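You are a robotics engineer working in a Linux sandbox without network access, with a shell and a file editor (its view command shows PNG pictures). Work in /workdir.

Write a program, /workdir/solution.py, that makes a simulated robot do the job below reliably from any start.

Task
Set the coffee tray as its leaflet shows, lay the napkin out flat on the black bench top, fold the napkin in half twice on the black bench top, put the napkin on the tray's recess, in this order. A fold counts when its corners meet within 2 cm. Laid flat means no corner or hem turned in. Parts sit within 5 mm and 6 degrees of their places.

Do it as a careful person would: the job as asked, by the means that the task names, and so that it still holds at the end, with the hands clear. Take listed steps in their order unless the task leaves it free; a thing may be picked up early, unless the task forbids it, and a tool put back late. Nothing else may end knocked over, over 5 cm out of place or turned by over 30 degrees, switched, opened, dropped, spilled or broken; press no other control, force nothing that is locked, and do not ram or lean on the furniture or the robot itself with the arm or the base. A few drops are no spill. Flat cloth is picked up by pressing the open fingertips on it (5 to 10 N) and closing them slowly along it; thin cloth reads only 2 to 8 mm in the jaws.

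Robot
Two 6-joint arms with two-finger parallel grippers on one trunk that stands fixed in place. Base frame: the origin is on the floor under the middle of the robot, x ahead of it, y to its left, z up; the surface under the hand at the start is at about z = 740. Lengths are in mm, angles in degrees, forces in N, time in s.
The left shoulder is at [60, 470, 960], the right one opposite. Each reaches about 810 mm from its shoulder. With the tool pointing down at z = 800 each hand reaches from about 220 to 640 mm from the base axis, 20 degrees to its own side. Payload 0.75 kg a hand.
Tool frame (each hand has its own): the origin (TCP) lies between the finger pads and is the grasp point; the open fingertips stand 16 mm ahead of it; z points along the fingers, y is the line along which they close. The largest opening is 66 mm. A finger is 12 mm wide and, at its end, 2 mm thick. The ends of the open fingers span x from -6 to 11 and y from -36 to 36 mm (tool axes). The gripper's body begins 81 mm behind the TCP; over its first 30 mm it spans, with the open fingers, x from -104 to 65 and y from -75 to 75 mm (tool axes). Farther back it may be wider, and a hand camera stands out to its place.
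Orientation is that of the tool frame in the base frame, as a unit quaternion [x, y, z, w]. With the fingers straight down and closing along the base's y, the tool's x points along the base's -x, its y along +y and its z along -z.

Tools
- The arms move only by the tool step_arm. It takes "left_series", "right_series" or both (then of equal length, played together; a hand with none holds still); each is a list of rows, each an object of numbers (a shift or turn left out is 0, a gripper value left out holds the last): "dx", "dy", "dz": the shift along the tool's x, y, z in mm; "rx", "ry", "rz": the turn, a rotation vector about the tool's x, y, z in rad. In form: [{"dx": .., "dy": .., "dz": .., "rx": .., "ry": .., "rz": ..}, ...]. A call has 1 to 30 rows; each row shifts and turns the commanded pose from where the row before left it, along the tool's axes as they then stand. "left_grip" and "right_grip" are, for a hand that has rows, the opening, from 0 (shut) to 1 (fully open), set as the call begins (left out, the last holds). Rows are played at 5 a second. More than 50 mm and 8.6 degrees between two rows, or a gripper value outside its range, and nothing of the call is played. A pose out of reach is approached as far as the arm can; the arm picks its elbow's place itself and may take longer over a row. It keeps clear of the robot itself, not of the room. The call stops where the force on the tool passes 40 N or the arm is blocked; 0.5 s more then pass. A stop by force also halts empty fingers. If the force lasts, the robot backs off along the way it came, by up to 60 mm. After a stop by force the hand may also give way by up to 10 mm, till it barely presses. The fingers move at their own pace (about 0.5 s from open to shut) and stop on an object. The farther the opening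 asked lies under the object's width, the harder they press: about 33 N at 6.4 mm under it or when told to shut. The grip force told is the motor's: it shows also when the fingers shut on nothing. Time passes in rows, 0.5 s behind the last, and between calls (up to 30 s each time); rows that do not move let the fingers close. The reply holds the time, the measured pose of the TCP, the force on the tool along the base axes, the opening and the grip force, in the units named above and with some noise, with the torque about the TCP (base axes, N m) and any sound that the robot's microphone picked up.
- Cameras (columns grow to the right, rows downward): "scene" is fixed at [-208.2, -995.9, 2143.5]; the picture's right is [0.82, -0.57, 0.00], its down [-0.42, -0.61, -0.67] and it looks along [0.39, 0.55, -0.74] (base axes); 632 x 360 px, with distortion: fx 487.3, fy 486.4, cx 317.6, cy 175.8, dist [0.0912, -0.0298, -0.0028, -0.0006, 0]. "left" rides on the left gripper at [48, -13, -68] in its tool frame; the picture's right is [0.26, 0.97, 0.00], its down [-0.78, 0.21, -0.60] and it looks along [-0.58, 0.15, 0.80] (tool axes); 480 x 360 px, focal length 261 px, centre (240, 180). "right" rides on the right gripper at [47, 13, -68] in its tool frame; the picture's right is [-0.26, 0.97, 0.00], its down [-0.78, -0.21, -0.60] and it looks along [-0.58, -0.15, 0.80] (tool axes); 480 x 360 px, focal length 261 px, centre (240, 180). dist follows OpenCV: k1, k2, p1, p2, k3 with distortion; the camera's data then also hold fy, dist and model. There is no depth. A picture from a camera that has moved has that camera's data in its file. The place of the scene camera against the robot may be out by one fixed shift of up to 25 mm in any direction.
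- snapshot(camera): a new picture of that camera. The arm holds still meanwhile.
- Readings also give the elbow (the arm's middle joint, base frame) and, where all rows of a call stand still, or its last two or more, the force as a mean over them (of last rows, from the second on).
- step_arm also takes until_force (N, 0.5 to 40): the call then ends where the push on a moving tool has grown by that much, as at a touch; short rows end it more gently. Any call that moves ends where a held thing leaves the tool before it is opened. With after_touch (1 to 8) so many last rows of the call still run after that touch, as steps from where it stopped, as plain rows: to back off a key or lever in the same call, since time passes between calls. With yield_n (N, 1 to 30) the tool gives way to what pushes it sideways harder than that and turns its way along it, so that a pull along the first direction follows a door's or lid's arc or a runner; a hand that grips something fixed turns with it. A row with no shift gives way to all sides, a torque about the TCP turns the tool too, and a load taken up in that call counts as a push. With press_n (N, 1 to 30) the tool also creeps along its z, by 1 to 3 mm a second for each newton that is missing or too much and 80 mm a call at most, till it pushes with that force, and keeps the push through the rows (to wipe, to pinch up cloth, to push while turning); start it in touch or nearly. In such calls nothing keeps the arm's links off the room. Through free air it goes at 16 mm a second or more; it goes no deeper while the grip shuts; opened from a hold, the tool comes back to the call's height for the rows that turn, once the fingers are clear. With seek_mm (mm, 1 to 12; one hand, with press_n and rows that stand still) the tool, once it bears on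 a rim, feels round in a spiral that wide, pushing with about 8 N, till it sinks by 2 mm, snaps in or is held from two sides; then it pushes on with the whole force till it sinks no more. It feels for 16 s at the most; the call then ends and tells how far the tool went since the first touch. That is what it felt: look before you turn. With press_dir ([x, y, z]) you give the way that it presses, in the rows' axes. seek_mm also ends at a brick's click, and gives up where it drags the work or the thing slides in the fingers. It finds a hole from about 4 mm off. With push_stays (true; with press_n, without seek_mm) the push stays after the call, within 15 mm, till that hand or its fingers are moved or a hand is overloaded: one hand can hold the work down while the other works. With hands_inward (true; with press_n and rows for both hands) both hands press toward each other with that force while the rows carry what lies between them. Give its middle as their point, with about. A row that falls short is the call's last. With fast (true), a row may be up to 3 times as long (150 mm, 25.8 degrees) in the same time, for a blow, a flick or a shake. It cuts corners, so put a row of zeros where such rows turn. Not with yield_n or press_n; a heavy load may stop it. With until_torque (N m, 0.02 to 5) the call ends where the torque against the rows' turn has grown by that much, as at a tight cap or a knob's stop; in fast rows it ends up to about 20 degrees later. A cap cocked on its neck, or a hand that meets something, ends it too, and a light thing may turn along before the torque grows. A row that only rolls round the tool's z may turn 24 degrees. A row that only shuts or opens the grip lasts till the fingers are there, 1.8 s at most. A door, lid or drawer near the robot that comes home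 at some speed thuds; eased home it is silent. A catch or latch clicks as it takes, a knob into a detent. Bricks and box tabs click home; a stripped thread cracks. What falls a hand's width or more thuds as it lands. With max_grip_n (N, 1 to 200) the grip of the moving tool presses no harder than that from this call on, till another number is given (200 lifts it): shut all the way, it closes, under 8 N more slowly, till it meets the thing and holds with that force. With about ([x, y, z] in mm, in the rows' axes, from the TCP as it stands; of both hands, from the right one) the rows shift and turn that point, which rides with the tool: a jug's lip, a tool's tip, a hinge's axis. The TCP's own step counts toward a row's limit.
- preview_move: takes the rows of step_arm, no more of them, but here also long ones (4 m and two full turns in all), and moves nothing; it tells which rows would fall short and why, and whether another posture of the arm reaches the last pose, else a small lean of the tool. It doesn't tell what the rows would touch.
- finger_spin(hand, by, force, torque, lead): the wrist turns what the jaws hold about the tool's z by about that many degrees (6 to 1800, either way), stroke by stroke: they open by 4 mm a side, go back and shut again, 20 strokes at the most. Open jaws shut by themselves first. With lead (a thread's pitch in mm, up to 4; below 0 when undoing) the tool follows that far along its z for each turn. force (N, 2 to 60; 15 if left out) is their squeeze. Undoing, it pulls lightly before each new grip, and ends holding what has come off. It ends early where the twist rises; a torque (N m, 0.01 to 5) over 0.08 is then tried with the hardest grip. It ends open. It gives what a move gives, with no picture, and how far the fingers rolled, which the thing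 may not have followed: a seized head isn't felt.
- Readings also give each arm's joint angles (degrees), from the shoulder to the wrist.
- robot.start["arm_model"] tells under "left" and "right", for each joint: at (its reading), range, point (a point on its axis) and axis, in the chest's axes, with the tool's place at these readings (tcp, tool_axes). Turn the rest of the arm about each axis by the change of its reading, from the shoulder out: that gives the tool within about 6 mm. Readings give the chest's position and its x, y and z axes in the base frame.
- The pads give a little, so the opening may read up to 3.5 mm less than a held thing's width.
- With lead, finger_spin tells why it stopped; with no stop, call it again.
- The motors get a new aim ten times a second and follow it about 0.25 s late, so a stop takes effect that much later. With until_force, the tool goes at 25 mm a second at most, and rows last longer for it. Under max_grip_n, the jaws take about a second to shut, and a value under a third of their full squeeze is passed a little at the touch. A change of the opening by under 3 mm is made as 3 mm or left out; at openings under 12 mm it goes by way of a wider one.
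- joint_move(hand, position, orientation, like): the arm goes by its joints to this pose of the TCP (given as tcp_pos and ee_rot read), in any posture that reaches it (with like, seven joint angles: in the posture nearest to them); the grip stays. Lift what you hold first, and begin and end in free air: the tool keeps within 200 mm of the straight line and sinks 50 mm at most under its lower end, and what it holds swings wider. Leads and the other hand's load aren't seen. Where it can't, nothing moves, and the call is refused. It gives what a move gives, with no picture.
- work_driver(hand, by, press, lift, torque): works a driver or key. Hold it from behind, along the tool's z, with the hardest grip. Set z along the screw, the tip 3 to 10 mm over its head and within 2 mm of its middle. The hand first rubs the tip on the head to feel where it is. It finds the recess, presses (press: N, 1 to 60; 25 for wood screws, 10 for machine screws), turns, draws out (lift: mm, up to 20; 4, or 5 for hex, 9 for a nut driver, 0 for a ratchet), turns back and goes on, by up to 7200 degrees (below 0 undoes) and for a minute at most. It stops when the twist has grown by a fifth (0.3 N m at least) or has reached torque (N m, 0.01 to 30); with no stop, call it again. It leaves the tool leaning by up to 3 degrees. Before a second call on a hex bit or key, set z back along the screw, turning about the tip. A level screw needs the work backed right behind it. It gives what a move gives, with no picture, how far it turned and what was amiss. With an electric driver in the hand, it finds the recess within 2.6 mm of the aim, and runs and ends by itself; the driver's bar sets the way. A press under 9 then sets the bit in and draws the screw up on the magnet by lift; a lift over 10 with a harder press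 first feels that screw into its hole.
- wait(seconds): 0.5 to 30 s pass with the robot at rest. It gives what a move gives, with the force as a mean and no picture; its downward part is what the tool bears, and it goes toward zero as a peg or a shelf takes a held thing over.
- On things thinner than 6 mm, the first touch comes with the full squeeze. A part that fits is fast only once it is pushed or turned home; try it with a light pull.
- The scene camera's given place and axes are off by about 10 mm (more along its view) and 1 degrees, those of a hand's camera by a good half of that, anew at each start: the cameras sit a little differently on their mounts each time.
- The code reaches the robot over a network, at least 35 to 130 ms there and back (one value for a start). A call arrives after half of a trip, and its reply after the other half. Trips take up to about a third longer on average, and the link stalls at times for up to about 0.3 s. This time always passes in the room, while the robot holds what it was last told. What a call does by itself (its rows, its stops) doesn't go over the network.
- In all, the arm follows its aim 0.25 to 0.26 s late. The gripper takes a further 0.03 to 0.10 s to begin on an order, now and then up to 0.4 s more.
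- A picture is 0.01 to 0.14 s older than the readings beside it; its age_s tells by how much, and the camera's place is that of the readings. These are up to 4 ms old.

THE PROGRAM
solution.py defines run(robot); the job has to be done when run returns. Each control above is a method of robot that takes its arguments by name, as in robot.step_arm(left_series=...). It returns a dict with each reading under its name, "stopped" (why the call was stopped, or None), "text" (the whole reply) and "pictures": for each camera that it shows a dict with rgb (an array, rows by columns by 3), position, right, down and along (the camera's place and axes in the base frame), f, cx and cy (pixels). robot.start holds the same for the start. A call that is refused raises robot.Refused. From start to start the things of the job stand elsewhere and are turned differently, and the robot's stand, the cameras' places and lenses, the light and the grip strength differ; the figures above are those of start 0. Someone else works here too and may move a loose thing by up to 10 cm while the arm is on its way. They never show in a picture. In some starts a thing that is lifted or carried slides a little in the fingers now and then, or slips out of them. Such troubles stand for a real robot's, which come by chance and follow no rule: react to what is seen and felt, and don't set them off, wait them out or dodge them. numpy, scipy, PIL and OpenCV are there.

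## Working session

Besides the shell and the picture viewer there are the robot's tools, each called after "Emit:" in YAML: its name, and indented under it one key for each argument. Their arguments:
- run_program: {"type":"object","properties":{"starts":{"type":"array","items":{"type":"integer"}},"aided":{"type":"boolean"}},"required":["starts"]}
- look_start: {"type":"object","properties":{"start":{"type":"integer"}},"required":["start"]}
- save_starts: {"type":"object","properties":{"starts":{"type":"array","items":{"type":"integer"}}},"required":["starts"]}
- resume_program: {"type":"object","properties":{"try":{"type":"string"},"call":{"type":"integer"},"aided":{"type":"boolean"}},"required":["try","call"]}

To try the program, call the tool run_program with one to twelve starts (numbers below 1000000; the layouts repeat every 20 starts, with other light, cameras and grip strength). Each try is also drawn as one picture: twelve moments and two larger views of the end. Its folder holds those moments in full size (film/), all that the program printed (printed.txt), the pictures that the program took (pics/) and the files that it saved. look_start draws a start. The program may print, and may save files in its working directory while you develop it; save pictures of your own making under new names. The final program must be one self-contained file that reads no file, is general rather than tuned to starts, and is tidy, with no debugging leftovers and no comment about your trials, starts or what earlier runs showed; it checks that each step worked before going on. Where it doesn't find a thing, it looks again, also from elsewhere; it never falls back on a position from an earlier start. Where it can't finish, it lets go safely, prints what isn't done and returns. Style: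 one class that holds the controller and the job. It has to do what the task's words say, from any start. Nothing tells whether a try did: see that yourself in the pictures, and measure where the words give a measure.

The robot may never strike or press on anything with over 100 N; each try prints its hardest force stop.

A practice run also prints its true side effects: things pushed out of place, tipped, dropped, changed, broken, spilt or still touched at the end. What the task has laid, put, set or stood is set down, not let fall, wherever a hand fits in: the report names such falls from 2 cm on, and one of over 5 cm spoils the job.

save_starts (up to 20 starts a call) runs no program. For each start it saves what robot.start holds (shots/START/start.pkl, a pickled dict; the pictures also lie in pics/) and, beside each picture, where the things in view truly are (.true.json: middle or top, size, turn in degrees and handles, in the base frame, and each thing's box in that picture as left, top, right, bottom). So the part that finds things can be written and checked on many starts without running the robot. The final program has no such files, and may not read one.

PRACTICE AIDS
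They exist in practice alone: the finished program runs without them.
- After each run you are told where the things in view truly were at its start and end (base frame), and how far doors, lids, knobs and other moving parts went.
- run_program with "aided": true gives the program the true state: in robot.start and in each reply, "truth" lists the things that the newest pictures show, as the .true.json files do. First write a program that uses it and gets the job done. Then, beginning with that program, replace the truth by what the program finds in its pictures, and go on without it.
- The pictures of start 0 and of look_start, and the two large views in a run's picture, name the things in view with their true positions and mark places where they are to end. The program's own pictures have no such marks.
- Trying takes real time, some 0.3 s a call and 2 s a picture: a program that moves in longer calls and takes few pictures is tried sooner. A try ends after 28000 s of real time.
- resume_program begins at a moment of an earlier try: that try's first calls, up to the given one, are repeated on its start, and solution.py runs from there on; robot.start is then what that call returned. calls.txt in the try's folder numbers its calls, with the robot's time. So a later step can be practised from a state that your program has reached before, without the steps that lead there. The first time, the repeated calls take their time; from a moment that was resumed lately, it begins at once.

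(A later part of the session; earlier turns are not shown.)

View /tmp/m.png

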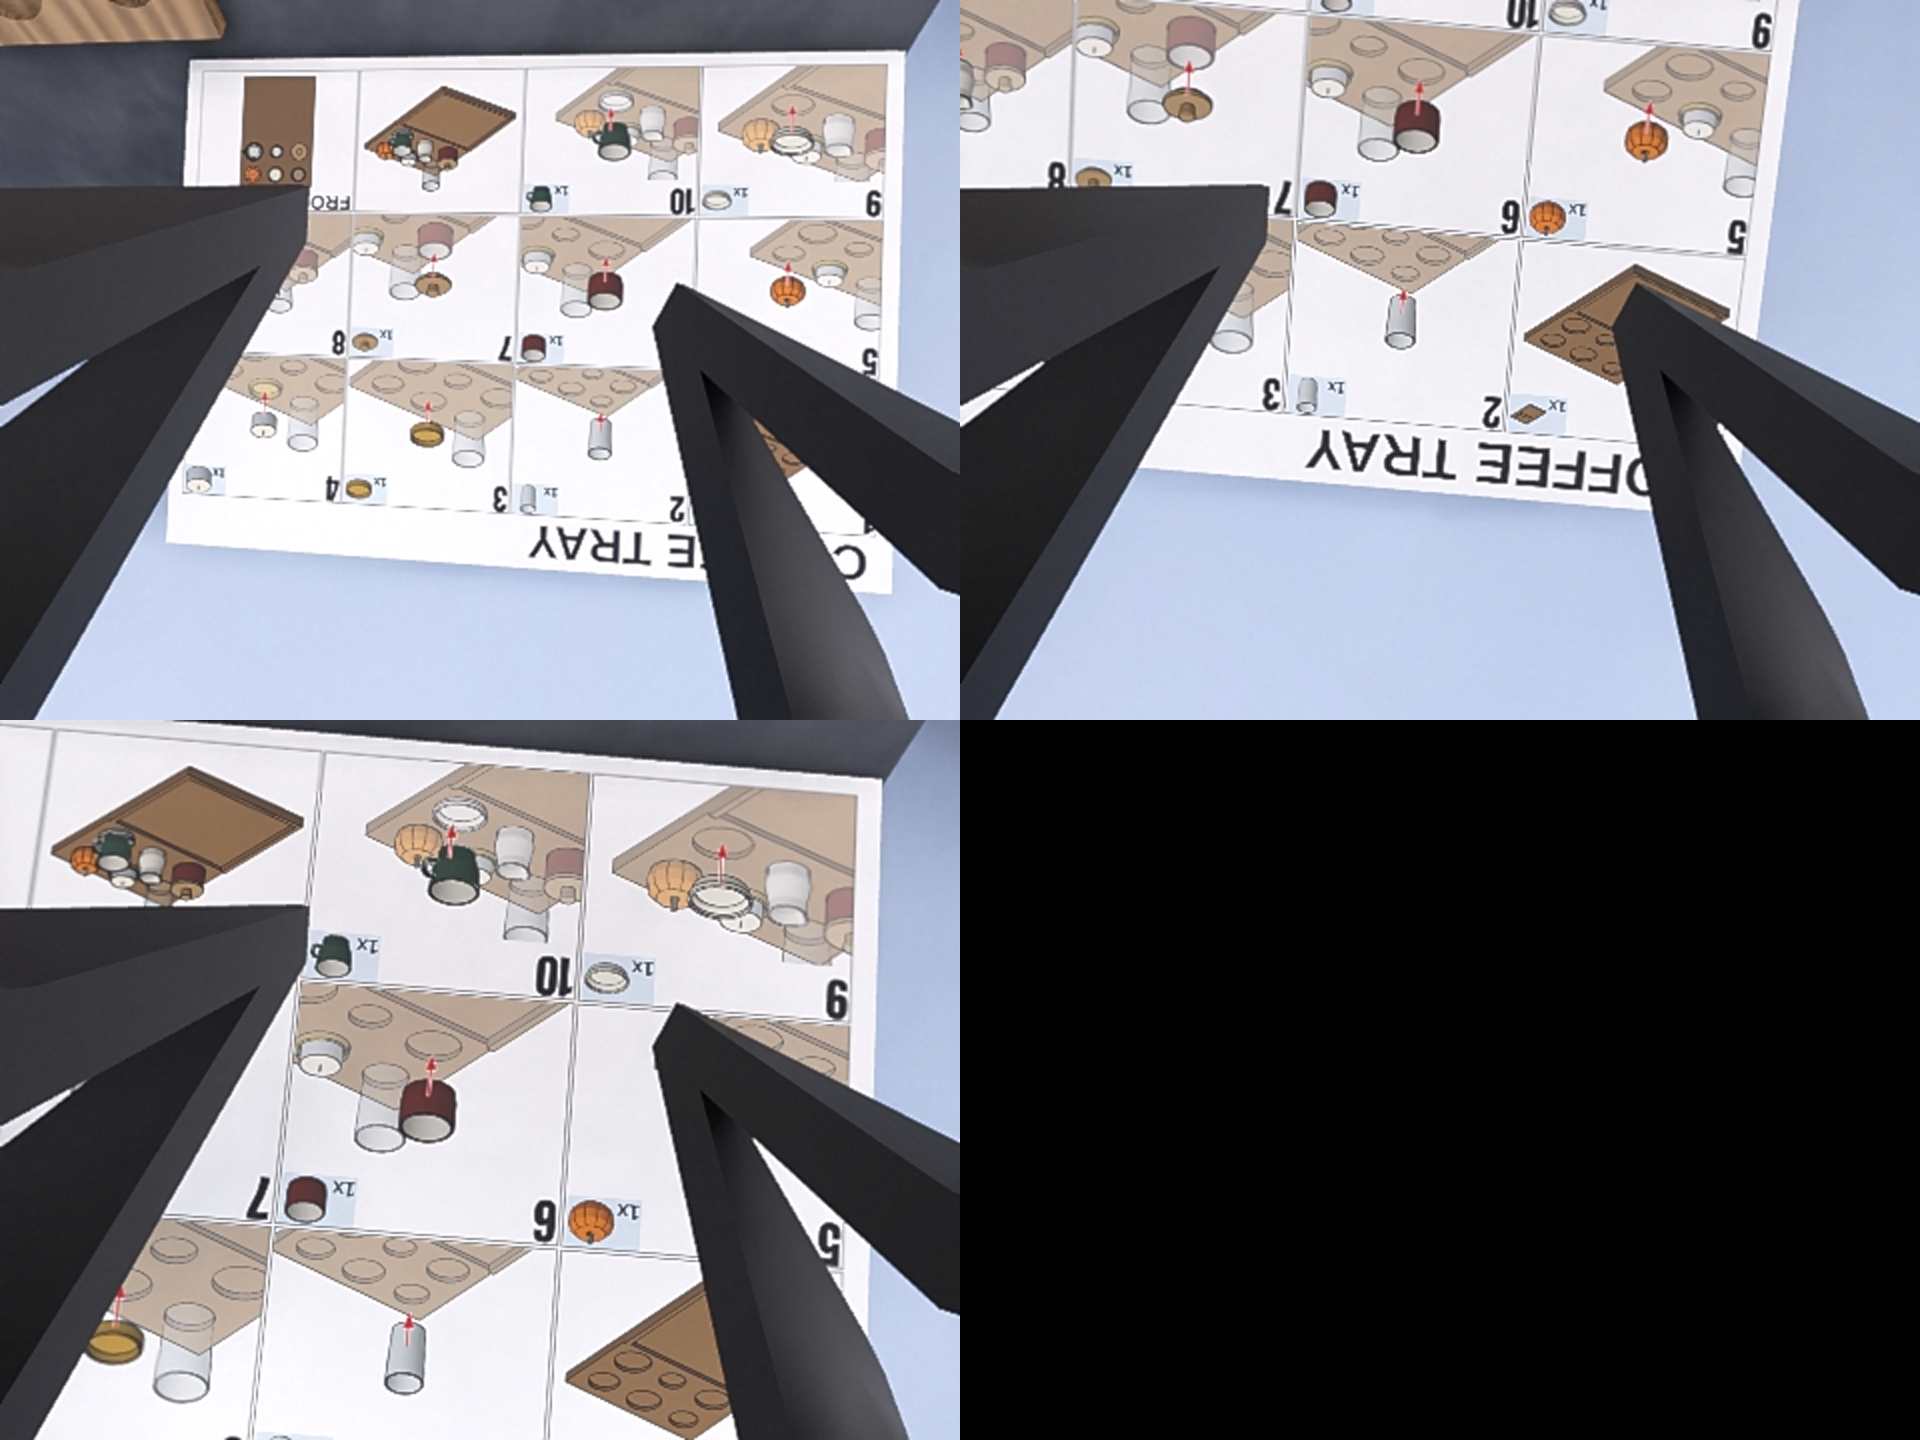

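```bash
cd /workdir; cat > dev/lib.py <<'EOF'
import numpy as np, pickle, time
from scipy.spatial.transform import Rotation as Rot
class Rec:
    """wraps robot and records calls"""
    def __init__(s, robot):
        s.r=robot; s.Refused=robot.Refused; s.start=robot.start; s.f=open('log.pkl','wb'); s.n=0
        pickle.dump(('start',{},robot.start),s.f); s.f.flush()
    def __getattr__(s,name):
        fn=getattr(s.r,name)
        def call(**kw):
            rep=fn(**kw); s.n+=1
            pickle.dump((name,kw,{k:v for k,v in rep.items()}),s.f); s.f.flush()
            return rep
        return call
    def note(s,tag,**kw):
        pickle.dump(('note',dict(tag=tag,**kw),{}),s.f); s.f.flush()
def load(p):
    out=[]
    with open(p,'rb') as f:
        while True:
            try: out.append(pickle.load(f))
            except EOFError: break
    return out
DOWN=np.array([[-1,0,0],[0,1,0],[0,0,-1.]])
def Rz(d): return Rot.from_euler('z',d,degrees=True).as_matrix()
def Ry(d): return Rot.from_euler('y',d,degrees=True).as_matrix()
def Rx(d): return Rot.from_euler('x',d,degrees=True).as_matrix()
def pose(r,h): return np.array(r[h+'_tcp_pos'],float), Rot.from_quat(r[h+'_ee_rot']).as_matrix()
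def rows_between(p0,R0,p1,R1,step=40,ang=7.5):
    rv=Rot.from_matrix(R0.T@R1).as_rotvec()
    n=int(max(1,np.ceil(np.linalg.norm(p1-p0)/step),np.ceil(np.degrees(np.linalg.norm(rv))/ang)))
    rows=[];R=R0
    for i in range(n):
        d=R.T@(p1-p0)/n
        rows.append(dict(dx=d[0],dy=d[1],dz=d[2],rx=rv[0]/n,ry=rv[1]/n,rz=rv[2]/n))
        R=R@Rot.from_rotvec(rv/n).as_matrix()
    return [{k:float(v) for k,v in r.items()} for r in rows]
EOF
cat > solution.py <<'EOF'
import sys; sys.path.insert(0,'/workdir/dev')
from lib import *
np.set_printoptions(precision=1,suppress=True)
def run(robot):
    t0=time.time()
    robot=Rec(robot)
    r=robot.start
    print(r.get('truth'))
    def show(tag,r,h='right'):
        p,R=pose(r,h); print(tag,r['time_s'],p,np.degrees(Rot.from_matrix(R@DOWN.T).as_rotvec()),r[h+'_ft_force'],r[h+'_joint angles'],r['stopped'],round(time.time()-t0,1))
    show('start',r)
    for d in [dict(dz=-20),{},{},dict(dz=20),{},dict(dz=20),dict(dz=20),dict(dz=2),dict(dz=2),dict(dz=2),dict(dz=2),dict(dz=-2),dict(dz=-2),dict(dz=-2),dict(dz=-2),dict(dz=-2),dict(dz=-2),dict(dz=-2),dict(dz=-2),dict(dz=-2),dict(dz=-2),
        dict(dx=-40),dict(dx=2),dict(dx=2),dict(dx=2),dict(dx=2),dict(dx=2),dict(dy=40),dict(dy=-2),dict(dy=-2),dict(dy=-2),dict(dy=-2),dict(dy=-2),dict(rz=.1),dict(rz=-.1)]:
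        r=robot.step_arm(right_series=[d]); show(str(d),r)
    r=robot.wait(seconds=2); show('wait',r)
    for p,R in [((640,100,880),Ry(-10)@DOWN),((640,100,900),Rz(-20)@Ry(-10)@DOWN),((650,90,850),Rz(-15)@Ry(-15)@DOWN)]:
        try:
            r=robot.joint_move(hand='left',position=list(p),orientation=Rot.from_matrix(R).as_quat().tolist()); show('jm',r,'left')
            r=robot.snapshot(camera='left')
        except robot.Refused as e: print(e)
    print(r.keys())
EOF
```

```text
(no output)
```

Emit:
run_program:
  starts: [0]
  aided: true

```text
start 0: the program ran to its end; ended at 33 s after 39 calls; force stops 0; side effects: none; picture: runs/003_start0/film.png
truly, at the start (base frame, mm): small water glass middle [610.0, -238.0, 776.0], turned -57.0 degrees; brass candle dish middle [503.0, -238.0, 746.0], turned -80.0 degrees; mini pumpkin middle [724.0, -266.0, 763.0], turned -94.0 degrees; red sugar pot middle [415.0, -242.0, 759.0], turned -90.0 degrees; little cream jug middle [333.0, -235.0, 766.0], turned -163.0 degrees; little saucer middle [381.0, -321.0, 748.0], turned -96.0 degrees; green coffee cup middle [298.0, -318.0, 765.0], turned -84.0 degrees; wooden sugar lid middle [482.0, -319.0, 753.0], turned -84.0 degrees; night light candle middle [590.0, -313.0, 751.0], turned -112.0 degrees; napkin middle [500.0, 206.0, 757.0], its own corners [[496.0, 313.0, 742.0], [491.0, 222.0, 740.0], [450.0, 119.0, 741.0], [461.0, 116.0, 743.0]], 21% lying open; black bench top top [545.0, 33.0, 740.0], turned 90.0 degrees; tray's recess top [391.0, -72.0, 748.0], turned -90.0 degrees; oak coffee tray middle [460.0, -72.0, 749.0], turned -90.0 degrees; raffia spool middle [395.0, -435.0, 754.0], turned -90.0 degrees; pin frog middle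 [315.0, -435.0, 750.0], turned -90.0 degrees; stem tape middle [475.0, -435.0, 749.0], turned -90.0 degrees
truly, at the end (base frame, mm): small water glass middle [610.0, -238.0, 776.0], turned -57.0 degrees; brass candle dish middle [503.0, -238.0, 746.0], turned -80.0 degrees; mini pumpkin middle [724.0, -266.0, 763.0], turned -94.0 degrees; red sugar pot middle [415.0, -242.0, 759.0], turned -90.0 degrees; little cream jug middle [333.0, -235.0, 766.0], turned -163.0 degrees; little saucer middle [381.0, -321.0, 748.0], turned -96.0 degrees; green coffee cup middle [298.0, -318.0, 765.0], turned -84.0 degrees; wooden sugar lid middle [482.0, -319.0, 753.0], turned -84.0 degrees; night light candle middle [590.0, -313.0, 751.0], turned -112.0 degrees; napkin middle [500.0, 206.0, 757.0], its own corners [[496.0, 313.0, 742.0], [491.0, 222.0, 740.0], [450.0, 119.0, 741.0], [461.0, 116.0, 743.0]], 21% lying open; black bench top top [545.0, 33.0, 740.0], turned 90.0 degrees; tray's recess top [391.0, -72.0, 748.0], turned -90.0 degrees; oak coffee tray middle [460.0, -72.0, 749.0], turned -90.0 degrees; raffia spool middle [395.0, -435.0, 754.0], turned -90.0 degrees; stem tape middle [475.0, -435.0, 749.0], turned -90.0 degrees; pin frog middle [315.0, -435.0, 750.0], turned -90.0 degrees
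8 [ 365.2 -199.   941.5] [-1.1  1.3  0.3] [-0.4, -0.6, -3.8] [41.6, 13.9, 0.0, 94.6, 0.0, 73.2, 41.3] None 9.2
{'dx': -40} 18.7 [ 405.7 -200.2  949.2] [-0.6  0.5  0. ] [-6.3, -4.4, -0.4] [38.0, 18.4, 0.0, 86.4, 0.0, 75.9, 37.9] None 9.6
{'dx': 2} 19.5 [ 406.1 -198.9  949.1] [-0.5  0.5  0.2] [-1.3, -2.3, -0.4] [38.1, 18.6, 0.0, 86.2, 0.0, 76.0, 37.9] None 9.9
{'dx': 2} 20.4 [ 404.8 -198.1  948.8] [-0.5  0.6  0.3] [2.8, 2.3, 2.1] [38.3, 18.6, 0.0, 86.3, 0.0, 76.0, 37.9] None 10.3
{'dx': 2} 21.2 [ 402.8 -197.9  946.9] [-0.7  0.8  0.3] [5.2, 3.0, 2.1] [38.5, 18.6, 0.0, 86.6, 0.0, 75.9, 38.1] None 11.0
{'dx': 2} 22.1 [ 400.9 -197.7  945.1] [-0.9  1.   0.3] [5.9, 4.7, 1.5] [38.6, 18.6, 0.0, 87.0, 0.0, 75.8, 38.3] None 11.4
{'dx': 2} 22.9 [ 398.3 -197.9  942.6] [-1.1  1.3  0.3] [8.0, 6.0, -0.4] [38.8, 18.5, 0.0, 87.6, 0.0, 75.7, 38.5] None 11.8
{'dy': 40} 23.8 [ 395.2 -158.2  949.8] [-0.5  0.5  0.6] [-6.7, -5.0, -0.8] [43.0, 22.0, 0.0, 80.7, 0.0, 78.1, 42.3] None 12.2
{'dy': -2} 24.6 [ 395.7 -158.3  950.3] [-0.5  0.5  0.5] [-2.8, -1.1, -0.3] [42.9, 22.1, 0.0, 80.5, 0.0, 78.1, 42.4] None 12.6
{'dy': -2} 25.5 [ 397.  -160.2  949.4] [-0.6  0.6  0.2] [3.3, 2.4, 1.1] [42.6, 22.1, 0.0, 80.7, 0.0, 78.1, 42.3] None 13.0
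{'dy': -2} 26.3 [ 396.7 -161.5  948. ] [-0.7  0.7  0.2] [4.3, 4.1, 2.3] [42.5, 22.1, 0.0, 81.0, 0.0, 78.0, 42.2] None 13.7
{'dy': -2} 27.2 [ 396.2 -163.7  944.9] [-0.9  1.   0.2] [5.3, 5.5, 1.0] [42.3, 22.1, 0.0, 81.6, 0.0, 77.7, 42.1] None 14.1
{'dy': -2} 28.0 [ 397.2 -165.8  944. ] [-1.   1.   0.2] [6.3, 5.3, 1.5] [42.1, 22.1, 0.0, 81.8, 0.0, 77.6, 41.8] None 14.5
{'rz': 0.1} 28.9 [ 397.1 -165.9  944. ] [-1.   1.  -4.9] [5.8, 4.7, -0.4] [42.1, 22.1, 0.0, 81.8, 0.0, 77.6, 47.0] None 14.9
{'rz': -0.1} 29.9 [ 397.3 -166.3  944. ] [-1.1  1.  -0.2] [5.3, 6.0, 0.8] [42.1, 22.1, 0.0, 81.8, -0.1, 77.6, 42.3] None 15.3
wait 32.5 [ 397.2 -166.3  944.1] [-1.1  1.   0. ] [5.3, 4.4, -0.2] [42.1, 22.0, 0.0, 81.9, -0.1, 77.6, 42.0] None 16.3
it found no way there; nothing moved
it found no way there; nothing moved
it found no way there; nothing moved
dict_keys(['stopped', 'text', 'time_s', 'left_tcp_pos', 'left_ee_rot', 'left_ft_force', 'left_mean force', 'left_ft_torque', 'left_finger_gap', 'left_gripper_force', 'left_joint angles', 'left_elbow', 'right_tcp_pos', 'right_ee_rot', 'right_ft_force', 'right_mean force', 'right_ft_torque', 'right_finger_gap', 'right_gripper_force', 'right_joint angles', 'right_elbow', 'chest position', 'chest axes', 'truth', 'pictures'])
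```

```bash
cd /workdir; sed -n 2,24p runs/003_start0/printed.txt | cut -c1-200
```

```text
start 0.0 [ 366.9 -197.2  976.7] [-0.6  0.6  0.3] [0.0, 0.0, -0.1] [41.6, 12.0, 0.0, 90.4, 0.0, 78.5, 41.3] None 0.0
{'dz': -20} 0.8 [ 366.1 -198.1  988.4] [-1.3  1.4  0.3] [0.3, -0.6, -3.2] [41.7, 12.0, 0.0, 88.2, -0.1, 81.7, 41.4] None 0.4
{} 1.7 [ 366.4 -198.   989.4] [-1.4  1.1  0.3] [0.2, -0.4, -3.9] [41.7, 12.0, 0.0, 88.0, -0.1, 81.9, 41.4] None 0.8
{} 2.5 [ 366.5 -198.   989.7] [-1.4  1.1  0.3] [0.0, 0.5, -2.8] [41.7, 12.0, 0.0, 88.0, -0.1, 81.9, 41.4] None 1.2
{'dz': 20} 3.4 [ 367.3 -197.2  978.7] [-0.6  0.5  0.3] [3.4, 2.4, 2.9] [41.7, 12.0, 0.0, 90.1, -0.1, 78.8, 41.4] None 1.6
{} 4.2 [ 367.2 -197.3  978.3] [-0.7  0.5  0.3] [3.1, 1.8, 2.2] [41.7, 12.0, 0.0, 90.2, -0.1, 78.7, 41.4] None 2.0
{'dz': 20} 5.1 [ 367.1 -197.1  962.3] [-0.3  0.1  0.3] [0.1, 0.3, 2.6] [41.7, 12.3, 0.0, 92.8, -0.1, 75.2, 41.4] None 2.4
{'dz': 20} 5.9 [ 366.7 -197.5  942.4] [-0.3  0.1  0.3] [0.7, 0.8, 3.3] [41.7, 13.3, 0.0, 95.3, -0.1, 71.6, 41.3] None 3.2
{'dz': 2} 6.8 [ 367.1 -197.1  939.7] [-0.3  0.2  0.3] [1.0, -0.1, 3.4] [41.7, 13.6, 0.0, 95.5, -0.1, 71.3, 41.3] None 3.6
{'dz': 2} 7.6 [ 367.3 -197.2  938.3] [-0.2  0.1  0.3] [0.3, 1.1, 2.1] [41.7, 13.7, 0.0, 95.7, -0.1, 70.9, 41.3] None 4.0
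{'dz': 2} 8.5 [ 367.3 -196.9  936.2] [-0.2  0.1  0.3] [-0.1, 0.4, 3.4] [41.6, 13.8, 0.0, 95.9, -0.1, 70.6, 41.3] None 4.4
{'dz': 2} 9.3 [ 367.4 -197.1  934.2] [-0.2  0.1  0.3] [0.7, 0.2, 3.6] [41.6, 14.0, 0.0, 96.1, -0.1, 70.2, 41.3] None 4.8
{'dz': -2} 10.2 [ 367.3 -197.2  934. ] [-0.3  0.1  0.3] [0.9, 0.1, 2.7] [41.6, 14.0, 0.0, 96.1, -0.1, 70.2, 41.3] None 5.1
{'dz': -2} 11.1 [ 366.7 -197.7  934. ] [-0.5  0.3  0.3] [-2.0, -1.4, 0.1] [41.6, 14.0, 0.0, 96.1, -0.1, 70.5, 41.3] None 5.8
{'dz': -2} 11.9 [ 365.7 -198.4  934.4] [-0.7  0.6  0.3] [-4.0, -3.5, -0.8] [41.6, 14.0, 0.0, 96.0, -0.1, 70.9, 41.3] None 6.2
{'dz': -2} 12.8 [ 365.2 -198.9  934.8] [-0.8  0.8  0.3] [-3.9, -2.4, -2.3] [41.6, 14.0, 0.0, 96.0, -0.1, 71.2, 41.3] None 6.6
{'dz': -2} 13.6 [ 365.1 -199.2  935.7] [-1.   1.   0.3] [-2.4, -1.8, -2.6] [41.6, 14.0, 0.0, 95.8, -0.1, 71.7, 41.3] None 6.9
{'dz': -2} 14.4 [ 364.9 -199.2  936.2] [-1.1  1.1  0.3] [-1.9, -1.4, -2.5] [41.6, 14.0, 0.0, 95.6, -0.1, 71.9, 41.3] None 7.3
{'dz': -2} 15.3 [ 365.2 -198.8  938. ] [-1.   1.   0.3] [-2.1, -2.0, -2.5] [41.6, 14.0, 0.0, 95.3, -0.1, 72.2, 41.3] None 7.7
{'dz': -2} 16.1 [ 365.  -199.1  938.6] [-1.   1.1  0.3] [-1.2, -2.1, -3.3] [41.6, 14.0, 0.0, 95.2, -0.1, 72.5, 41.3] None 8.4
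{'dz': -2} 17.0 [ 364.8 -199.3  940. ] [-1.3  1.3  0.3] [-0.9, 0.7, -4.4] [41.6, 13.9, 0.0, 95.0, 0.0, 72.9, 41.3] None 8.8
{'dz': -2} 17.8 [ 365.2 -199.   941.5] [-1.1  1.3  0.3] [-0.4, -0.6, -3.8] [41.6, 13.9, 0.0, 94.6, 0.0, 73.2, 41.3] None 9.2
{'dx': -40} 18.7 [ 405.7 -200.2  949.2] [-0.6  0.5  0. ] [-6.3, -4.4, -0.4] [38.0, 18.4, 0.0, 86.4, 0.0, 75.9, 37.9] None 9.6
```

```bash
cd /workdir; cat >> dev/lib.py <<'EOF'
SG={'left':-1,'right':1}
def rx(a): c,s=np.cos(a),np.sin(a); return np.array([[1,0,0],[0,c,-s],[0,s,c]])
def ry(a): c,s=np.cos(a),np.sin(a); return np.array([[c,0,s],[0,1,0],[-s,0,c]])
def rz(a): c,s=np.cos(a),np.sin(a); return np.array([[c,-s,0],[s,c,0],[0,0,1]])
def shoulder(h): return np.array([60,-470*SG[h],960.])
def fk(h,q):
    """q: 6 joint angles in degrees"""
    s=SG[h]; q=np.radians(q)
    R=rz(s*q[0])@ry(q[1]); p=shoulder(h)+R@[60,0,300.]
    R=R@ry(q[2]); p=p+R@[0,0,300.]
    R=R@rz(s*q[3])@ry(q[4])@rz(s*q[5])
    return p+R@[0,0,200.],R
def ik(h,p,R):
    s=SG[h]; w=p-200*R[:,2]-shoulder(h)
    d=np.linalg.norm(w); L1=np.hypot(60,300); L2=300
    c=(d*d-L1*L1-L2*L2)/(2*L1*L2)
    if abs(c)>1: return None
    e=np.arccos(c); off=np.arctan2(60,300)
    hd=np.arctan2(w[1],w[0]); a=np.arctan2(np.hypot(w[0],w[1]),w[2])-np.arctan2(L2*np.sin(e),L1+L2*np.cos(e))
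    q2=a-off; q3=e+off
    M=(rz(hd)@ry(q2+q3)).T@R
    q5=np.arccos(np.clip(M[2,2],-1,1)); q4=np.arctan2(M[1,2],M[0,2]); q6=np.arctan2(M[2,1],-M[2,0])
    return np.degrees([s*hd,q2,q3,s*q4,q5,s*q6])
def q6(r,h): return np.delete(np.array(r[h+'_joint angles'],float),2)
class Arms:
    def __init__(s,robot):
        s.robot=robot; s.r=robot.start
        s.cmd={h:pose(s.r,h) for h in SG}
        s.cam={}
        for h in SG:
            p,R=pose(s.r,h); c=s.r['pictures'][h]
            s.cam[h]=(R.T@(c['position']-p),R.T@np.stack([c['right'],c['down'],c['along']],1))
    def go(s,h,p,R,grip=None,**kw):
        p=np.array(p,float)
        rows=rows_between(*s.cmd[h],p,R)
        return s.play(h,rows,p,R,grip,**kw)
    def play(s,h,rows,p,R,grip=None,**kw):
        for i in range(0,len(rows),30):
            a={h+'_series':rows[i:i+30]}
            if grip is not None: a[h+'_grip']=grip
            s.r=s.robot.step_arm(**a,**kw)
            if s.r['stopped']: print('stopped',s.r['stopped'])
        s.cmd[h]=(p,R); return s.r
    def goq(s,h,p,R,grip=None):
        p=np.array(p,float)
        q0=ik(h,*s.cmd[h]); q1=ik(h,p,R)
        if q1 is None: print('no ik',p); return None
        n=int(max(2,np.ceil(np.abs(q1-q0).max()/5)))
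        rows=[];a=s.cmd[h]
        for i in range(1,n+1):
            b=fk(h,q0+(q1-q0)*i/n); rows+=rows_between(*a,*b,step=49,ang=8.5); a=b
        return s.play(h,rows,p,R,grip)
    def snap(s,c):
        s.r=s.robot.snapshot(camera=c); return s.r['pictures'][c]
    def aim(s,h,target,dist,R):
        """tool position so that camera axis hits target at dist"""
        cp,cR=s.cam[h]
        return np.array(target,float)-dist*(R@cR[:,2])-R@cp
def tool(yaw,tilt=0,flip=False):
    return Rz(yaw)@Ry(-tilt)@DOWN@(Rz(180) if flip else np.eye(3))
EOF
cat > /tmp/t.py <<'EOF'
import sys; sys.path.insert(0,'/workdir/dev')
from lib import *
np.set_printoptions(precision=2,suppress=True)
L=load('/workdir/runs/003_start0/log.pkl')
for n,kw,r in L[::8]:
  for h in SG:
    p,R=pose(r,h); p2,R2=fk(h,q6(r,h)); print(p-p2,np.degrees(Rot.from_matrix(R.T@R2).as_rotvec()),ik(h,p,R)-q6(r,h))
print(L[0][2]['truth'][9:13])
for y,t in [(0,0),(90,0),(-90,0),(40,30)]: print(ik('right',np.array([450,-200,900.]),tool(y,t)))
EOF
python3 /tmp/t.py
cat > solution.py <<'EOF'
import sys; sys.path.insert(0,'/workdir/dev')
from lib import *
np.set_printoptions(precision=1,suppress=True)
def run(robot):
    robot=Rec(robot); A=Arms(robot)
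    A.goq('right',(300,-400,1000),tool(0))
    for tg,d,R in [((715,75,800),170,tool(-30,25)),((715,75,800),130,tool(-30,25)),((750,75,880),160,tool(-30,35)),((715,170,800),130,tool(-20,20))]:
        p=A.aim('left',tg,d,R); print(p,ik('left',p,R))
        if A.goq('left',p,R): A.snap('left')
    A.goq('left',(450,200,1000),tool(-30))
    A.goq('left',(300,400,1000),tool(0))
    for tg,d,R in [((560,-72,750),260,tool(40,-5)),((560,-72,750),200,tool(40,10)),((460,-72,750),330,tool(40,-20)),((330,-235,770),170,tool(40,-10)),((298,-318,770),170,tool(40,-10)),((400,-290,760),190,tool(20,-10)),((500,-280,760),190,tool(20,0)),((650,-270,760),220,tool(20,15)),((724,-266,760),170,tool(20,25))]:
        p=A.aim('right',tg,d,R); print(p,ik('right',p,R))
        if A.goq('right',p,R): A.snap('right')
    A.goq('right',(400,-100,1000),tool(0))
    A.goq('left',(400,190,1000),tool(-90,45)); A.snap('left')
    A.goq('right',(400,-100,1000),tool(90)); A.snap('left')
    A.goq('right',(400,-100,1000),tool(-90)); A.snap('left')
    A.goq('right',(400,-100,1000),tool(-90),grip=0); A.snap('left'); A.snap('right')
EOF
```

```text
[-0.45 -0.07 -0.06] [ 0.04  0.03 -0.02] [ 0.08 -0.02  0.04 -0.04  0.    0.05]
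[-0.39 -0.02  0.13] [0.02 0.1  0.04] [ 0.06 -0.12  0.15 -0.05 -0.12  0.02]
[-0.45 -0.07  0.14] [ 0.04  0.03 -0.02] [ 0.08 -0.01 -0.01 -0.04  0.05  0.05]
[ 0.05 -0.23  0.38] [-0.01  0.01 -0.09] [-0.02 -0.04 -0.01 -0.01  0.06  0.07]
[-0.45  0.03 -0.06] [ 0.04  0.03 -0.02] [ 0.07 -0.04  0.07 -0.04 -0.    0.05]
[-0.09  0.28  0.68] [0.03 0.03 0.01] [ 0.04 -0.05 -0.07  0.01  0.07  0.02]
[-0.45  0.03 -0.16] [ 0.04  0.03 -0.02] [ 0.07 -0.04  0.09 -0.04 -0.02  0.05]
[ 0.03 -0.38  0.72] [ 0.1   0.14 -0.06] [-0.04 -0.19  0.14 -0.01 -0.12  0.02]
[-0.35  0.03 -0.16] [ 0.04  0.03 -0.02] [ 0.06 -0.03  0.07 -0.04 -0.02  0.04]
[-0.36  0.05  0.51] [0.02 0.01 0.03] [ 0.03 -0.08  0.03  0.01  0.03 -0.  ]
[{'name': 'napkin', 'centre': [500.0, 206.0, 757.0], 'corners': [[453.0, 283.0, 741.0], [450.0, 119.0, 741.0], [533.0, 97.0, 742.0], [496.0, 313.0, 742.0]], 'top_z': 803.0, 'own_corners': [[496.0, 313.0, 742.0], [491.0, 222.0, 740.0], [450.0, 119.0, 741.0], [461.0, 116.0, 743.0]], 'lies_open': 0.21}, {'name': 'black bench top', 'top': [545.0, 33.0, 740.0], 'size': [790.0, 580.0], 'yaw': 90.0}, {'name': "tray's recess", 'top': [391.0, -72.0, 748.0], 'size': [214.0, 190.0], 'yaw': -90.0}, {'name': 'oak coffee tray', 'centre': [460.0, -72.0, 749.0], 'size': [230.0, 344.0, 18.0], 'yaw': -90.0, 'tilt': 0, 'foot_top_z': [740.0, 758.0]}]
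[34.7  27.35 81.9   0.   70.75 34.7 ]
[ 34.7   27.35  81.9    0.    70.75 -55.3 ]
[ 34.7   27.35  81.9    0.    70.75 124.7 ]
[ 33.28  12.81 110.79   7.46  26.76 -12.5 ]
```

Emit:
run_program:
  starts: [0]

```text
start 0: the program ran to its end; ended at 48 s after 30 calls; force stops 0; side effects: none; picture: runs/004_start0/film.png
truly, at the start (base frame, mm): small water glass middle [610.0, -238.0, 776.0], turned -57.0 degrees; brass candle dish middle [503.0, -238.0, 746.0], turned -80.0 degrees; mini pumpkin middle [724.0, -266.0, 763.0], turned -94.0 degrees; red sugar pot middle [415.0, -242.0, 759.0], turned -90.0 degrees; little cream jug middle [333.0, -235.0, 766.0], turned -163.0 degrees; little saucer middle [381.0, -321.0, 748.0], turned -96.0 degrees; green coffee cup middle [298.0, -318.0, 765.0], turned -84.0 degrees; wooden sugar lid middle [482.0, -319.0, 753.0], turned -84.0 degrees; night light candle middle [590.0, -313.0, 751.0], turned -112.0 degrees; napkin middle [500.0, 206.0, 757.0], its own corners [[496.0, 313.0, 742.0], [491.0, 222.0, 740.0], [450.0, 119.0, 741.0], [461.0, 116.0, 743.0]], 21% lying open; black bench top top [545.0, 33.0, 740.0], turned 90.0 degrees; tray's recess top [391.0, -72.0, 748.0], turned -90.0 degrees; oak coffee tray middle [460.0, -72.0, 749.0], turned -90.0 degrees; raffia spool middle [395.0, -435.0, 754.0], turned -90.0 degrees; pin frog middle [315.0, -435.0, 750.0], turned -90.0 degrees; stem tape middle [475.0, -435.0, 749.0], turned -90.0 degrees
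truly, at the end (base frame, mm): small water glass middle [666.0, -198.0, 761.0], turned -82.0 degrees; brass candle dish middle [503.0, -238.0, 746.0], turned -80.0 degrees; mini pumpkin middle [727.0, -267.0, 763.0], turned -102.0 degrees; red sugar pot middle [415.0, -242.0, 759.0], turned -90.0 degrees; little cream jug middle [333.0, -235.0, 766.0], turned -163.0 degrees; little saucer middle [381.0, -321.0, 748.0], turned -96.0 degrees; green coffee cup middle [298.0, -318.0, 765.0], turned -84.0 degrees; wooden sugar lid middle [482.0, -319.0, 753.0], turned -84.0 degrees; night light candle middle [590.0, -313.0, 751.0], turned -112.0 degrees; napkin middle [500.0, 206.0, 757.0], its own corners [[496.0, 313.0, 742.0], [491.0, 222.0, 740.0], [450.0, 119.0, 741.0], [461.0, 116.0, 743.0]], 21% lying open; black bench top top [545.0, 33.0, 740.0], turned 90.0 degrees; tray's recess top [391.0, -72.0, 748.0], turned -90.0 degrees; oak coffee tray middle [460.0, -72.0, 749.0], turned -90.0 degrees; tray leaflet middle [748.0, 220.0, 873.0], turned -91.0 degrees; raffia spool middle [395.0, -435.0, 754.0], turned -90.0 degrees; stem tape middle [475.0, -435.0, 749.0], turned -90.0 degrees
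truly, parts that move: brown box inner wall turns from 90 (shut) to 0 (open) degrees: -0 at the start, -0 to -0 on the way, -0 at the end
[642.5 101.  840.5] None
no ik [642.5 101.  840.5]
[675.4  89.1 821.2] None
no ik [675.4  89.1 821.2]
[681.2 100.6 903.5] None
no ik [681.2 100.6 903.5]
[675.4 176.3 824.7] None
no ik [675.4 176.3 824.7]
[ 473.8 -109.1  899.4] [41.1 49.3 42.8  0.1 92.8  1.1]
[ 484.9 -111.8  829.6] [40.1 41.8 71.1 -0.  57.1  0.1]
[384.5 -86.1 984.2] None
no ik [384.5 -86.1 984.2]
[ 292.5 -249.4  846.5] [ 43.2  13.2 117.3   0.6  59.5   2.8]
[ 260.5 -332.4  846.5] [ 35.2   1.6 134.1  -1.   54.3  -4.2]
[ 350.7 -290.7  854.4] [ 30.6  15.3 112.    2.1  62.5   9.5]
[ 436.  -286.1  844.8] [ 26.1  22.6 101.7   0.   55.7   6.1]
[ 544.2 -286.4  844.6] [20.9 30.9 88.8 -0.3 45.3  1. ]
[ 649.  -279.3  800.9] [17.6 48.6 67.3  1.6 39.1 -3.4]
```

```bash
cd /workdir; cat > dev/mont.py <<'EOF'
import sys,cv2,numpy as np
def mont(ims,cols,scale=1,out='/tmp/m.png'):
    ims=[cv2.resize(i,None,fx=scale,fy=scale,interpolation=cv2.INTER_CUBIC if scale>1 else cv2.INTER_AREA) if scale!=1 else i for i in ims]
    H=max(i.shape[0] for i in ims); W=max(i.shape[1] for i in ims)
    rows=(len(ims)+cols-1)//cols
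    M=np.zeros((rows*H,cols*W,3),np.uint8)
    for k,i in enumerate(ims): M[k//cols*H:k//cols*H+i.shape[0],k%cols*W:k%cols*W+i.shape[1]]=i
    cv2.imwrite(out,M)
if __name__=='__main__':
    cols=int(sys.argv[1]); sc=float(sys.argv[2]); ims=[]
    for f in sys.argv[3:]:
        im=cv2.imread(f); cv2.putText(im,f.split('/')[-1][:-4],(3,12),0,0.4,(0,255,255),1); ims.append(im)
    mont(ims,cols,sc)
EOF
ls runs/004_start0/pics/*.png | tr '\n' ' '; python3 dev/mont.py 3 1.3 $(ls runs/004_start0/pics/*.png | tail -n +4)
```

```text
runs/004_start0/pics/000_left.png runs/004_start0/pics/000_right.png runs/004_start0/pics/000_scene.png runs/004_start0/pics/007_right.png runs/004_start0/pics/009_right.png runs/004_start0/pics/012_right.png runs/004_start0/pics/014_right.png runs/004_start0/pics/016_right.png runs/004_start0/pics/018_right.png runs/004_start0/pics/021_right.png runs/004_start0/pics/023_right.png runs/004_start0/pics/027_left.png runs/004_start0/pics/029_left.png runs/004_start0/pics/033_left.png runs/004_start0/pics/035_left.png runs/004_start0/pics/036_right.png 
```

View /tmp/m.png

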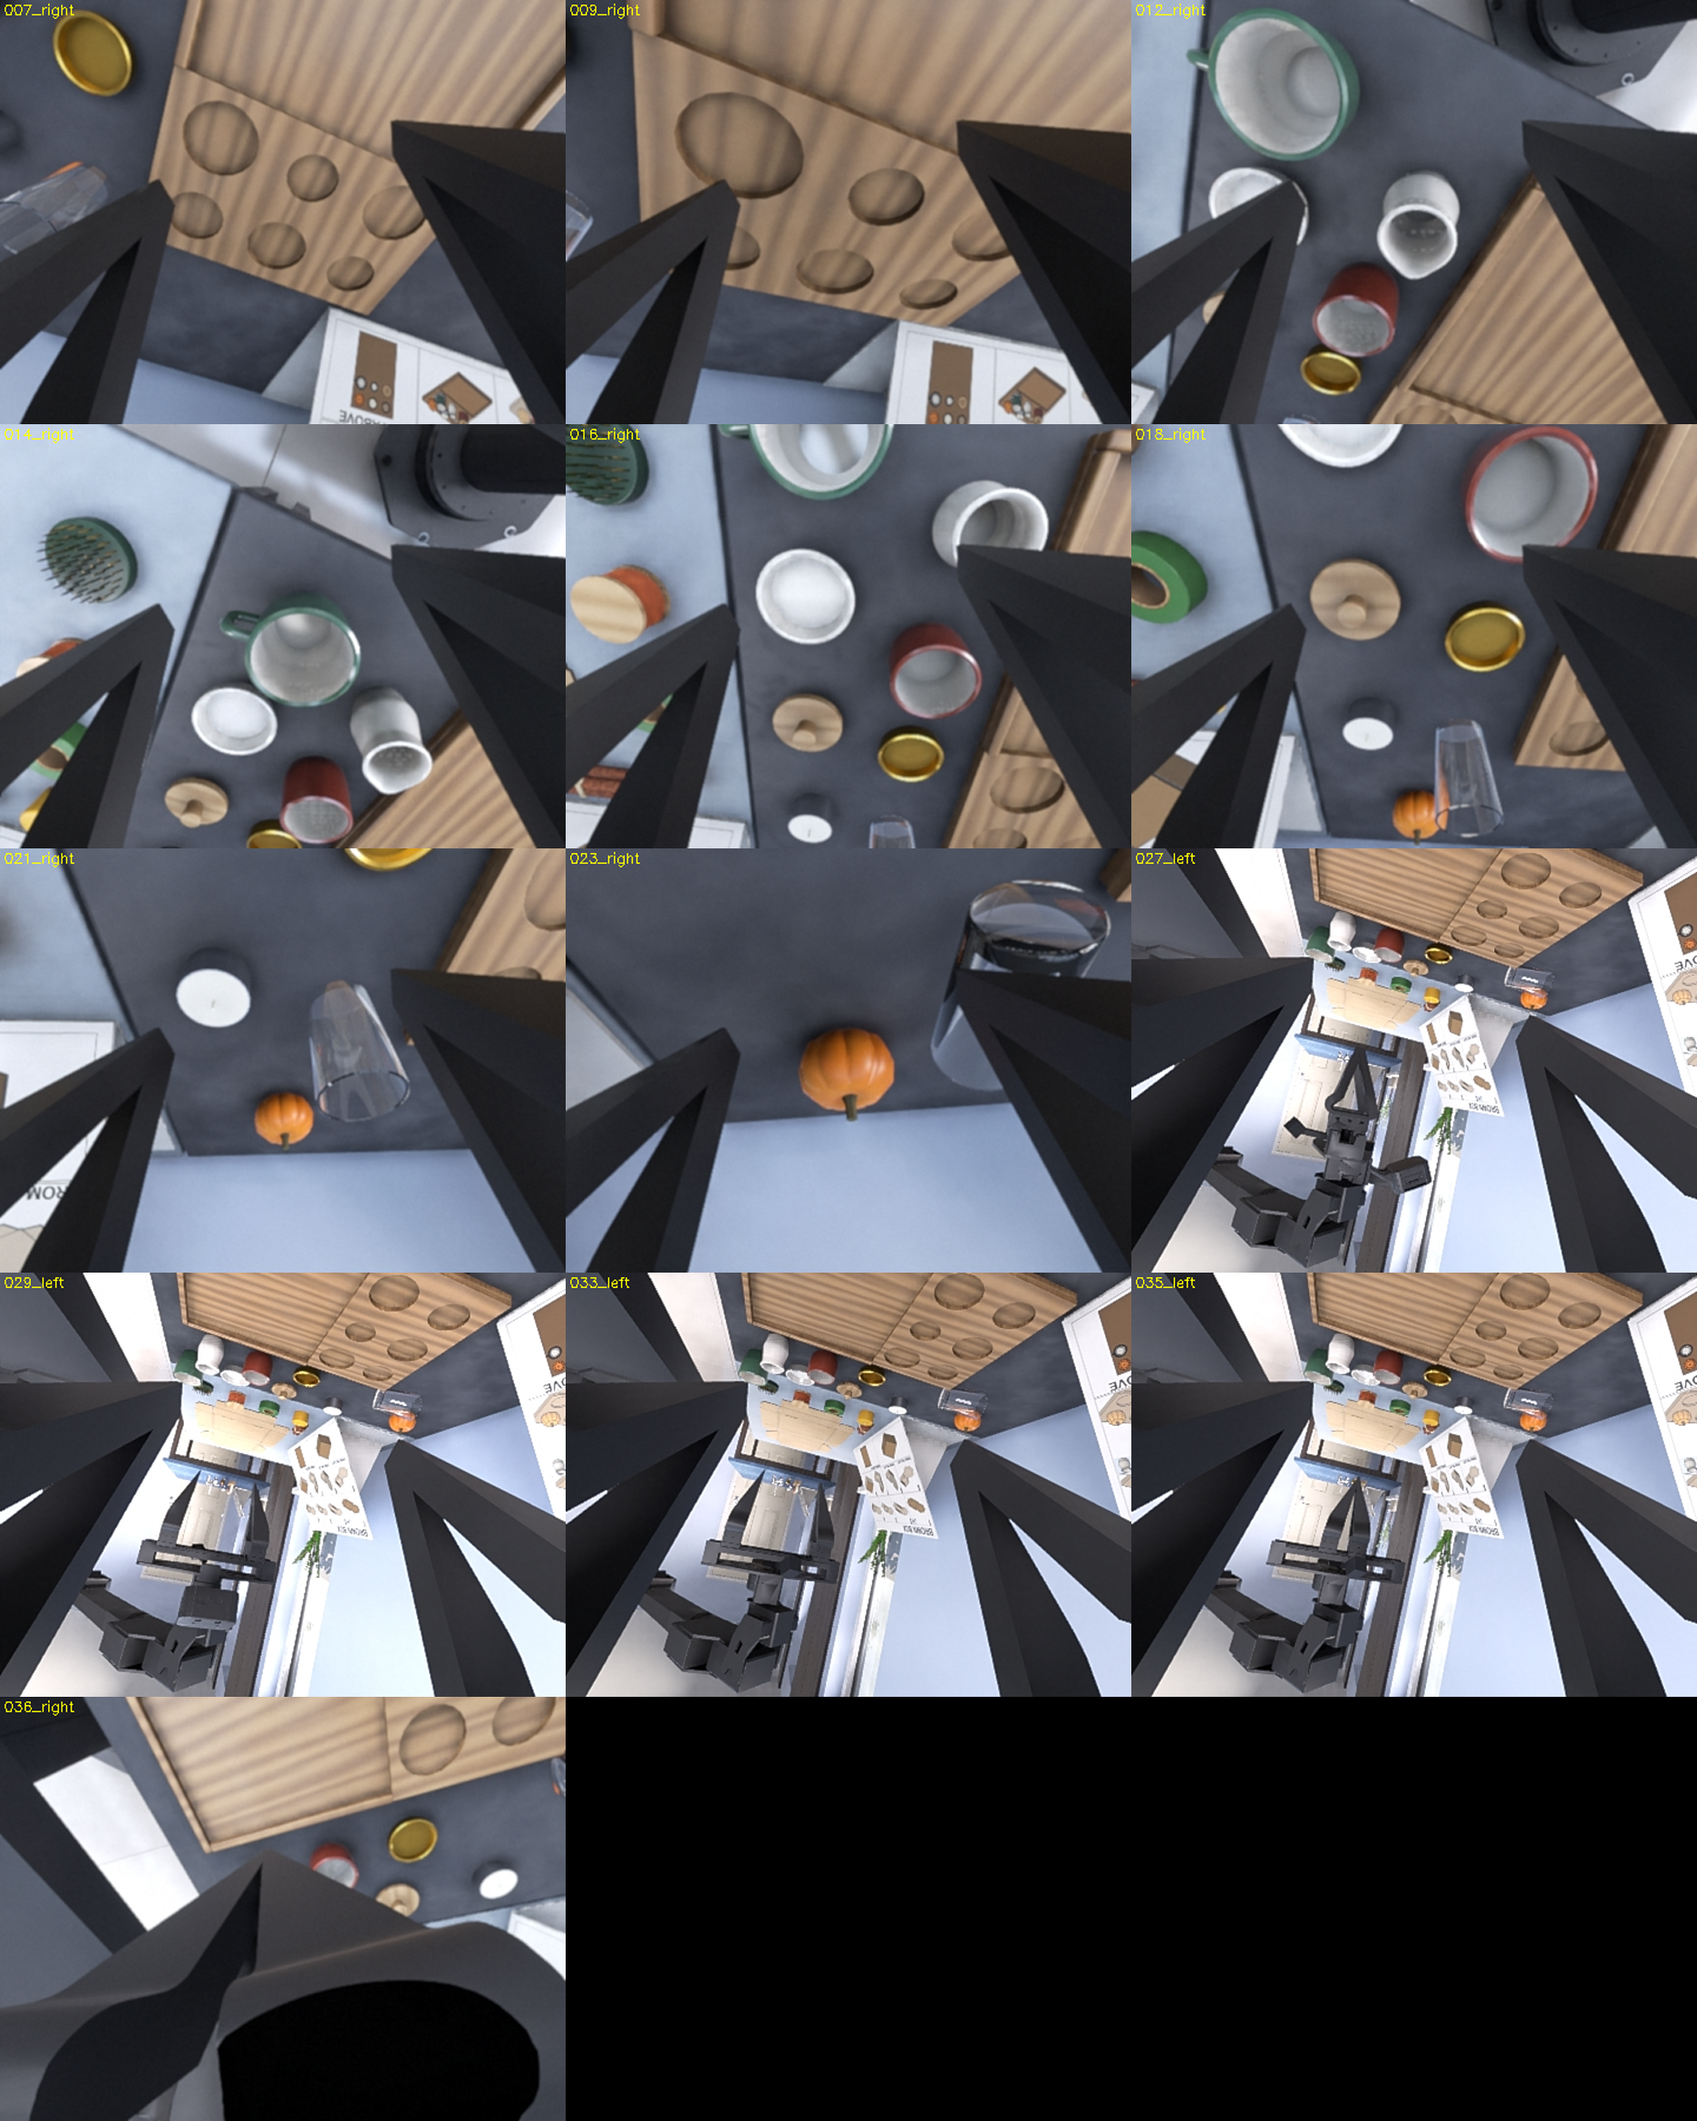

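```bash
cd /workdir; cat > solution.py <<'EOF'
import sys; sys.path.insert(0,'/workdir/dev')
from lib import *
np.set_printoptions(precision=1,suppress=True)
def run(robot):
    robot=Rec(robot); A=Arms(robot)
    A.goq('right',(300,-400,1000),tool(0))
    A.goq('left',(560,250,950),tool(-20,25))
    for tg,d,R in [((705,175,790),160,tool(-15,20)),((705,175,790),125,tool(-15,20)),((705,175,800),105,tool(-15,20)),((745,175,870),125,tool(-15,28)),((705,265,790),115,tool(-15,20)),((705,355,790),115,tool(-10,20)),((745,445,870),125,tool(-5,25))]:
        p=A.aim('left',tg,d,R); print(p,ik('left',p,R))
        if A.goq('left',p,R): A.snap('left')
EOF
```

```text
(no output)
```

Emit:
run_program:
  starts: [13]

```text
start 13: the program ran to its end; ended at 12 s after 10 calls; force stops 0; side effects: none; picture: runs/005_start13/film.png
truly, at the start (base frame, mm): small water glass middle [597.0, -153.0, 776.0], turned -92.0 degrees; brass candle dish middle [509.0, -164.0, 746.0], turned -83.0 degrees; mini pumpkin middle [604.0, -225.0, 763.0], turned -86.0 degrees; red sugar pot middle [414.0, -143.0, 759.0], turned -74.0 degrees; little cream jug middle [334.0, -129.0, 766.0], turned 69.0 degrees; little saucer middle [387.0, -220.0, 748.0], turned -90.0 degrees; green coffee cup middle [300.0, -226.0, 765.0], turned 106.0 degrees; wooden sugar lid middle [471.0, -234.0, 753.0], turned 0.0 degrees; night light candle middle [682.0, -209.0, 751.0], turned 21.0 degrees; napkin middle [478.0, 300.0, 755.0], its own corners [[500.0, 413.0, 741.0], [460.0, 335.0, 741.0], [339.0, 251.0, 741.0], [481.0, 225.0, 745.0]], 26% lying open; black bench top top [545.0, 133.0, 740.0], turned 90.0 degrees; tray's recess top [391.0, 28.0, 748.0], turned -90.0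 degrees; oak coffee tray middle [460.0, 28.0, 749.0], turned -90.0 degrees; pin frog middle [315.0, -335.0, 750.0], turned -90.0 degrees; raffia spool middle [395.0, -335.0, 754.0], turned -90.0 degrees; stem tape middle [475.0, -335.0, 749.0], turned -90.0 degrees
truly, at the end (base frame, mm): small water glass middle [597.0, -153.0, 776.0], turned -92.0 degrees; brass candle dish middle [509.0, -164.0, 746.0], turned -83.0 degrees; mini pumpkin middle [604.0, -225.0, 763.0], turned -86.0 degrees; red sugar pot middle [414.0, -143.0, 759.0], turned -74.0 degrees; little cream jug middle [334.0, -129.0, 766.0], turned 69.0 degrees; little saucer middle [387.0, -220.0, 748.0], turned -90.0 degrees; green coffee cup middle [300.0, -226.0, 765.0], turned 106.0 degrees; wooden sugar lid middle [471.0, -234.0, 753.0], turned 0.0 degrees; night light candle middle [682.0, -209.0, 751.0], turned 21.0 degrees; napkin middle [478.0, 300.0, 755.0], its own corners [[500.0, 413.0, 741.0], [460.0, 335.0, 741.0], [339.0, 251.0, 741.0], [481.0, 225.0, 745.0]], 26% lying open; black bench top top [545.0, 133.0, 740.0], turned 90.0 degrees; tray's recess top [391.0, 28.0, 748.0], turned -90.0 degrees; tray leaflet middle [753.0, 378.0, 873.0], turned -90.0 degrees; pin frog middle [315.0, -335.0, 750.0], turned -90.0 degrees; raffia spool middle [395.0, -335.0, 754.0], turned -90.0 degrees; brown box right front ear middle [317.0, -492.0, 741.0], turned to -0.0 degrees (shut 90.0, open 0.0)
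truly, parts that move: brown box right front ear turns from 90 (shut) to 0 (open) degrees: -0 at the start, -0 to -0 on the way, -0 at the end; brown box inner wall turns from 90 (shut) to 0 (open) degrees: -0 at the start, -0 to -0 on the way, -0 at the end
[642.  179.9 831.9] [27.8 58.4 40.4 -4.9 61.7 14.4]
[671.  177.7 812.4] None
no ik [671.  177.7 812.4]
[687.6 176.4 811.3] None
no ik [687.6 176.4 811.3]
[708.3 178.4 887.6] None
no ik [708.3 178.4 887.6]
[679.3 267.  806.9] [18.5 60.1 41.9 -1.4 58.   4.1]
[679.2 354.8 806.9] [10.6 53.5 55.  -0.3 51.5  0.7]
[709.2 441.9 889.4] [ 2.1 49.8 47.4  1.4 57.9 -3.4]
```

```bash
cd /workdir; python3 dev/mont.py 3 1.3 $(ls runs/005_start13/pics/*.png | tail -n +4)
```

```text
(no output)
```

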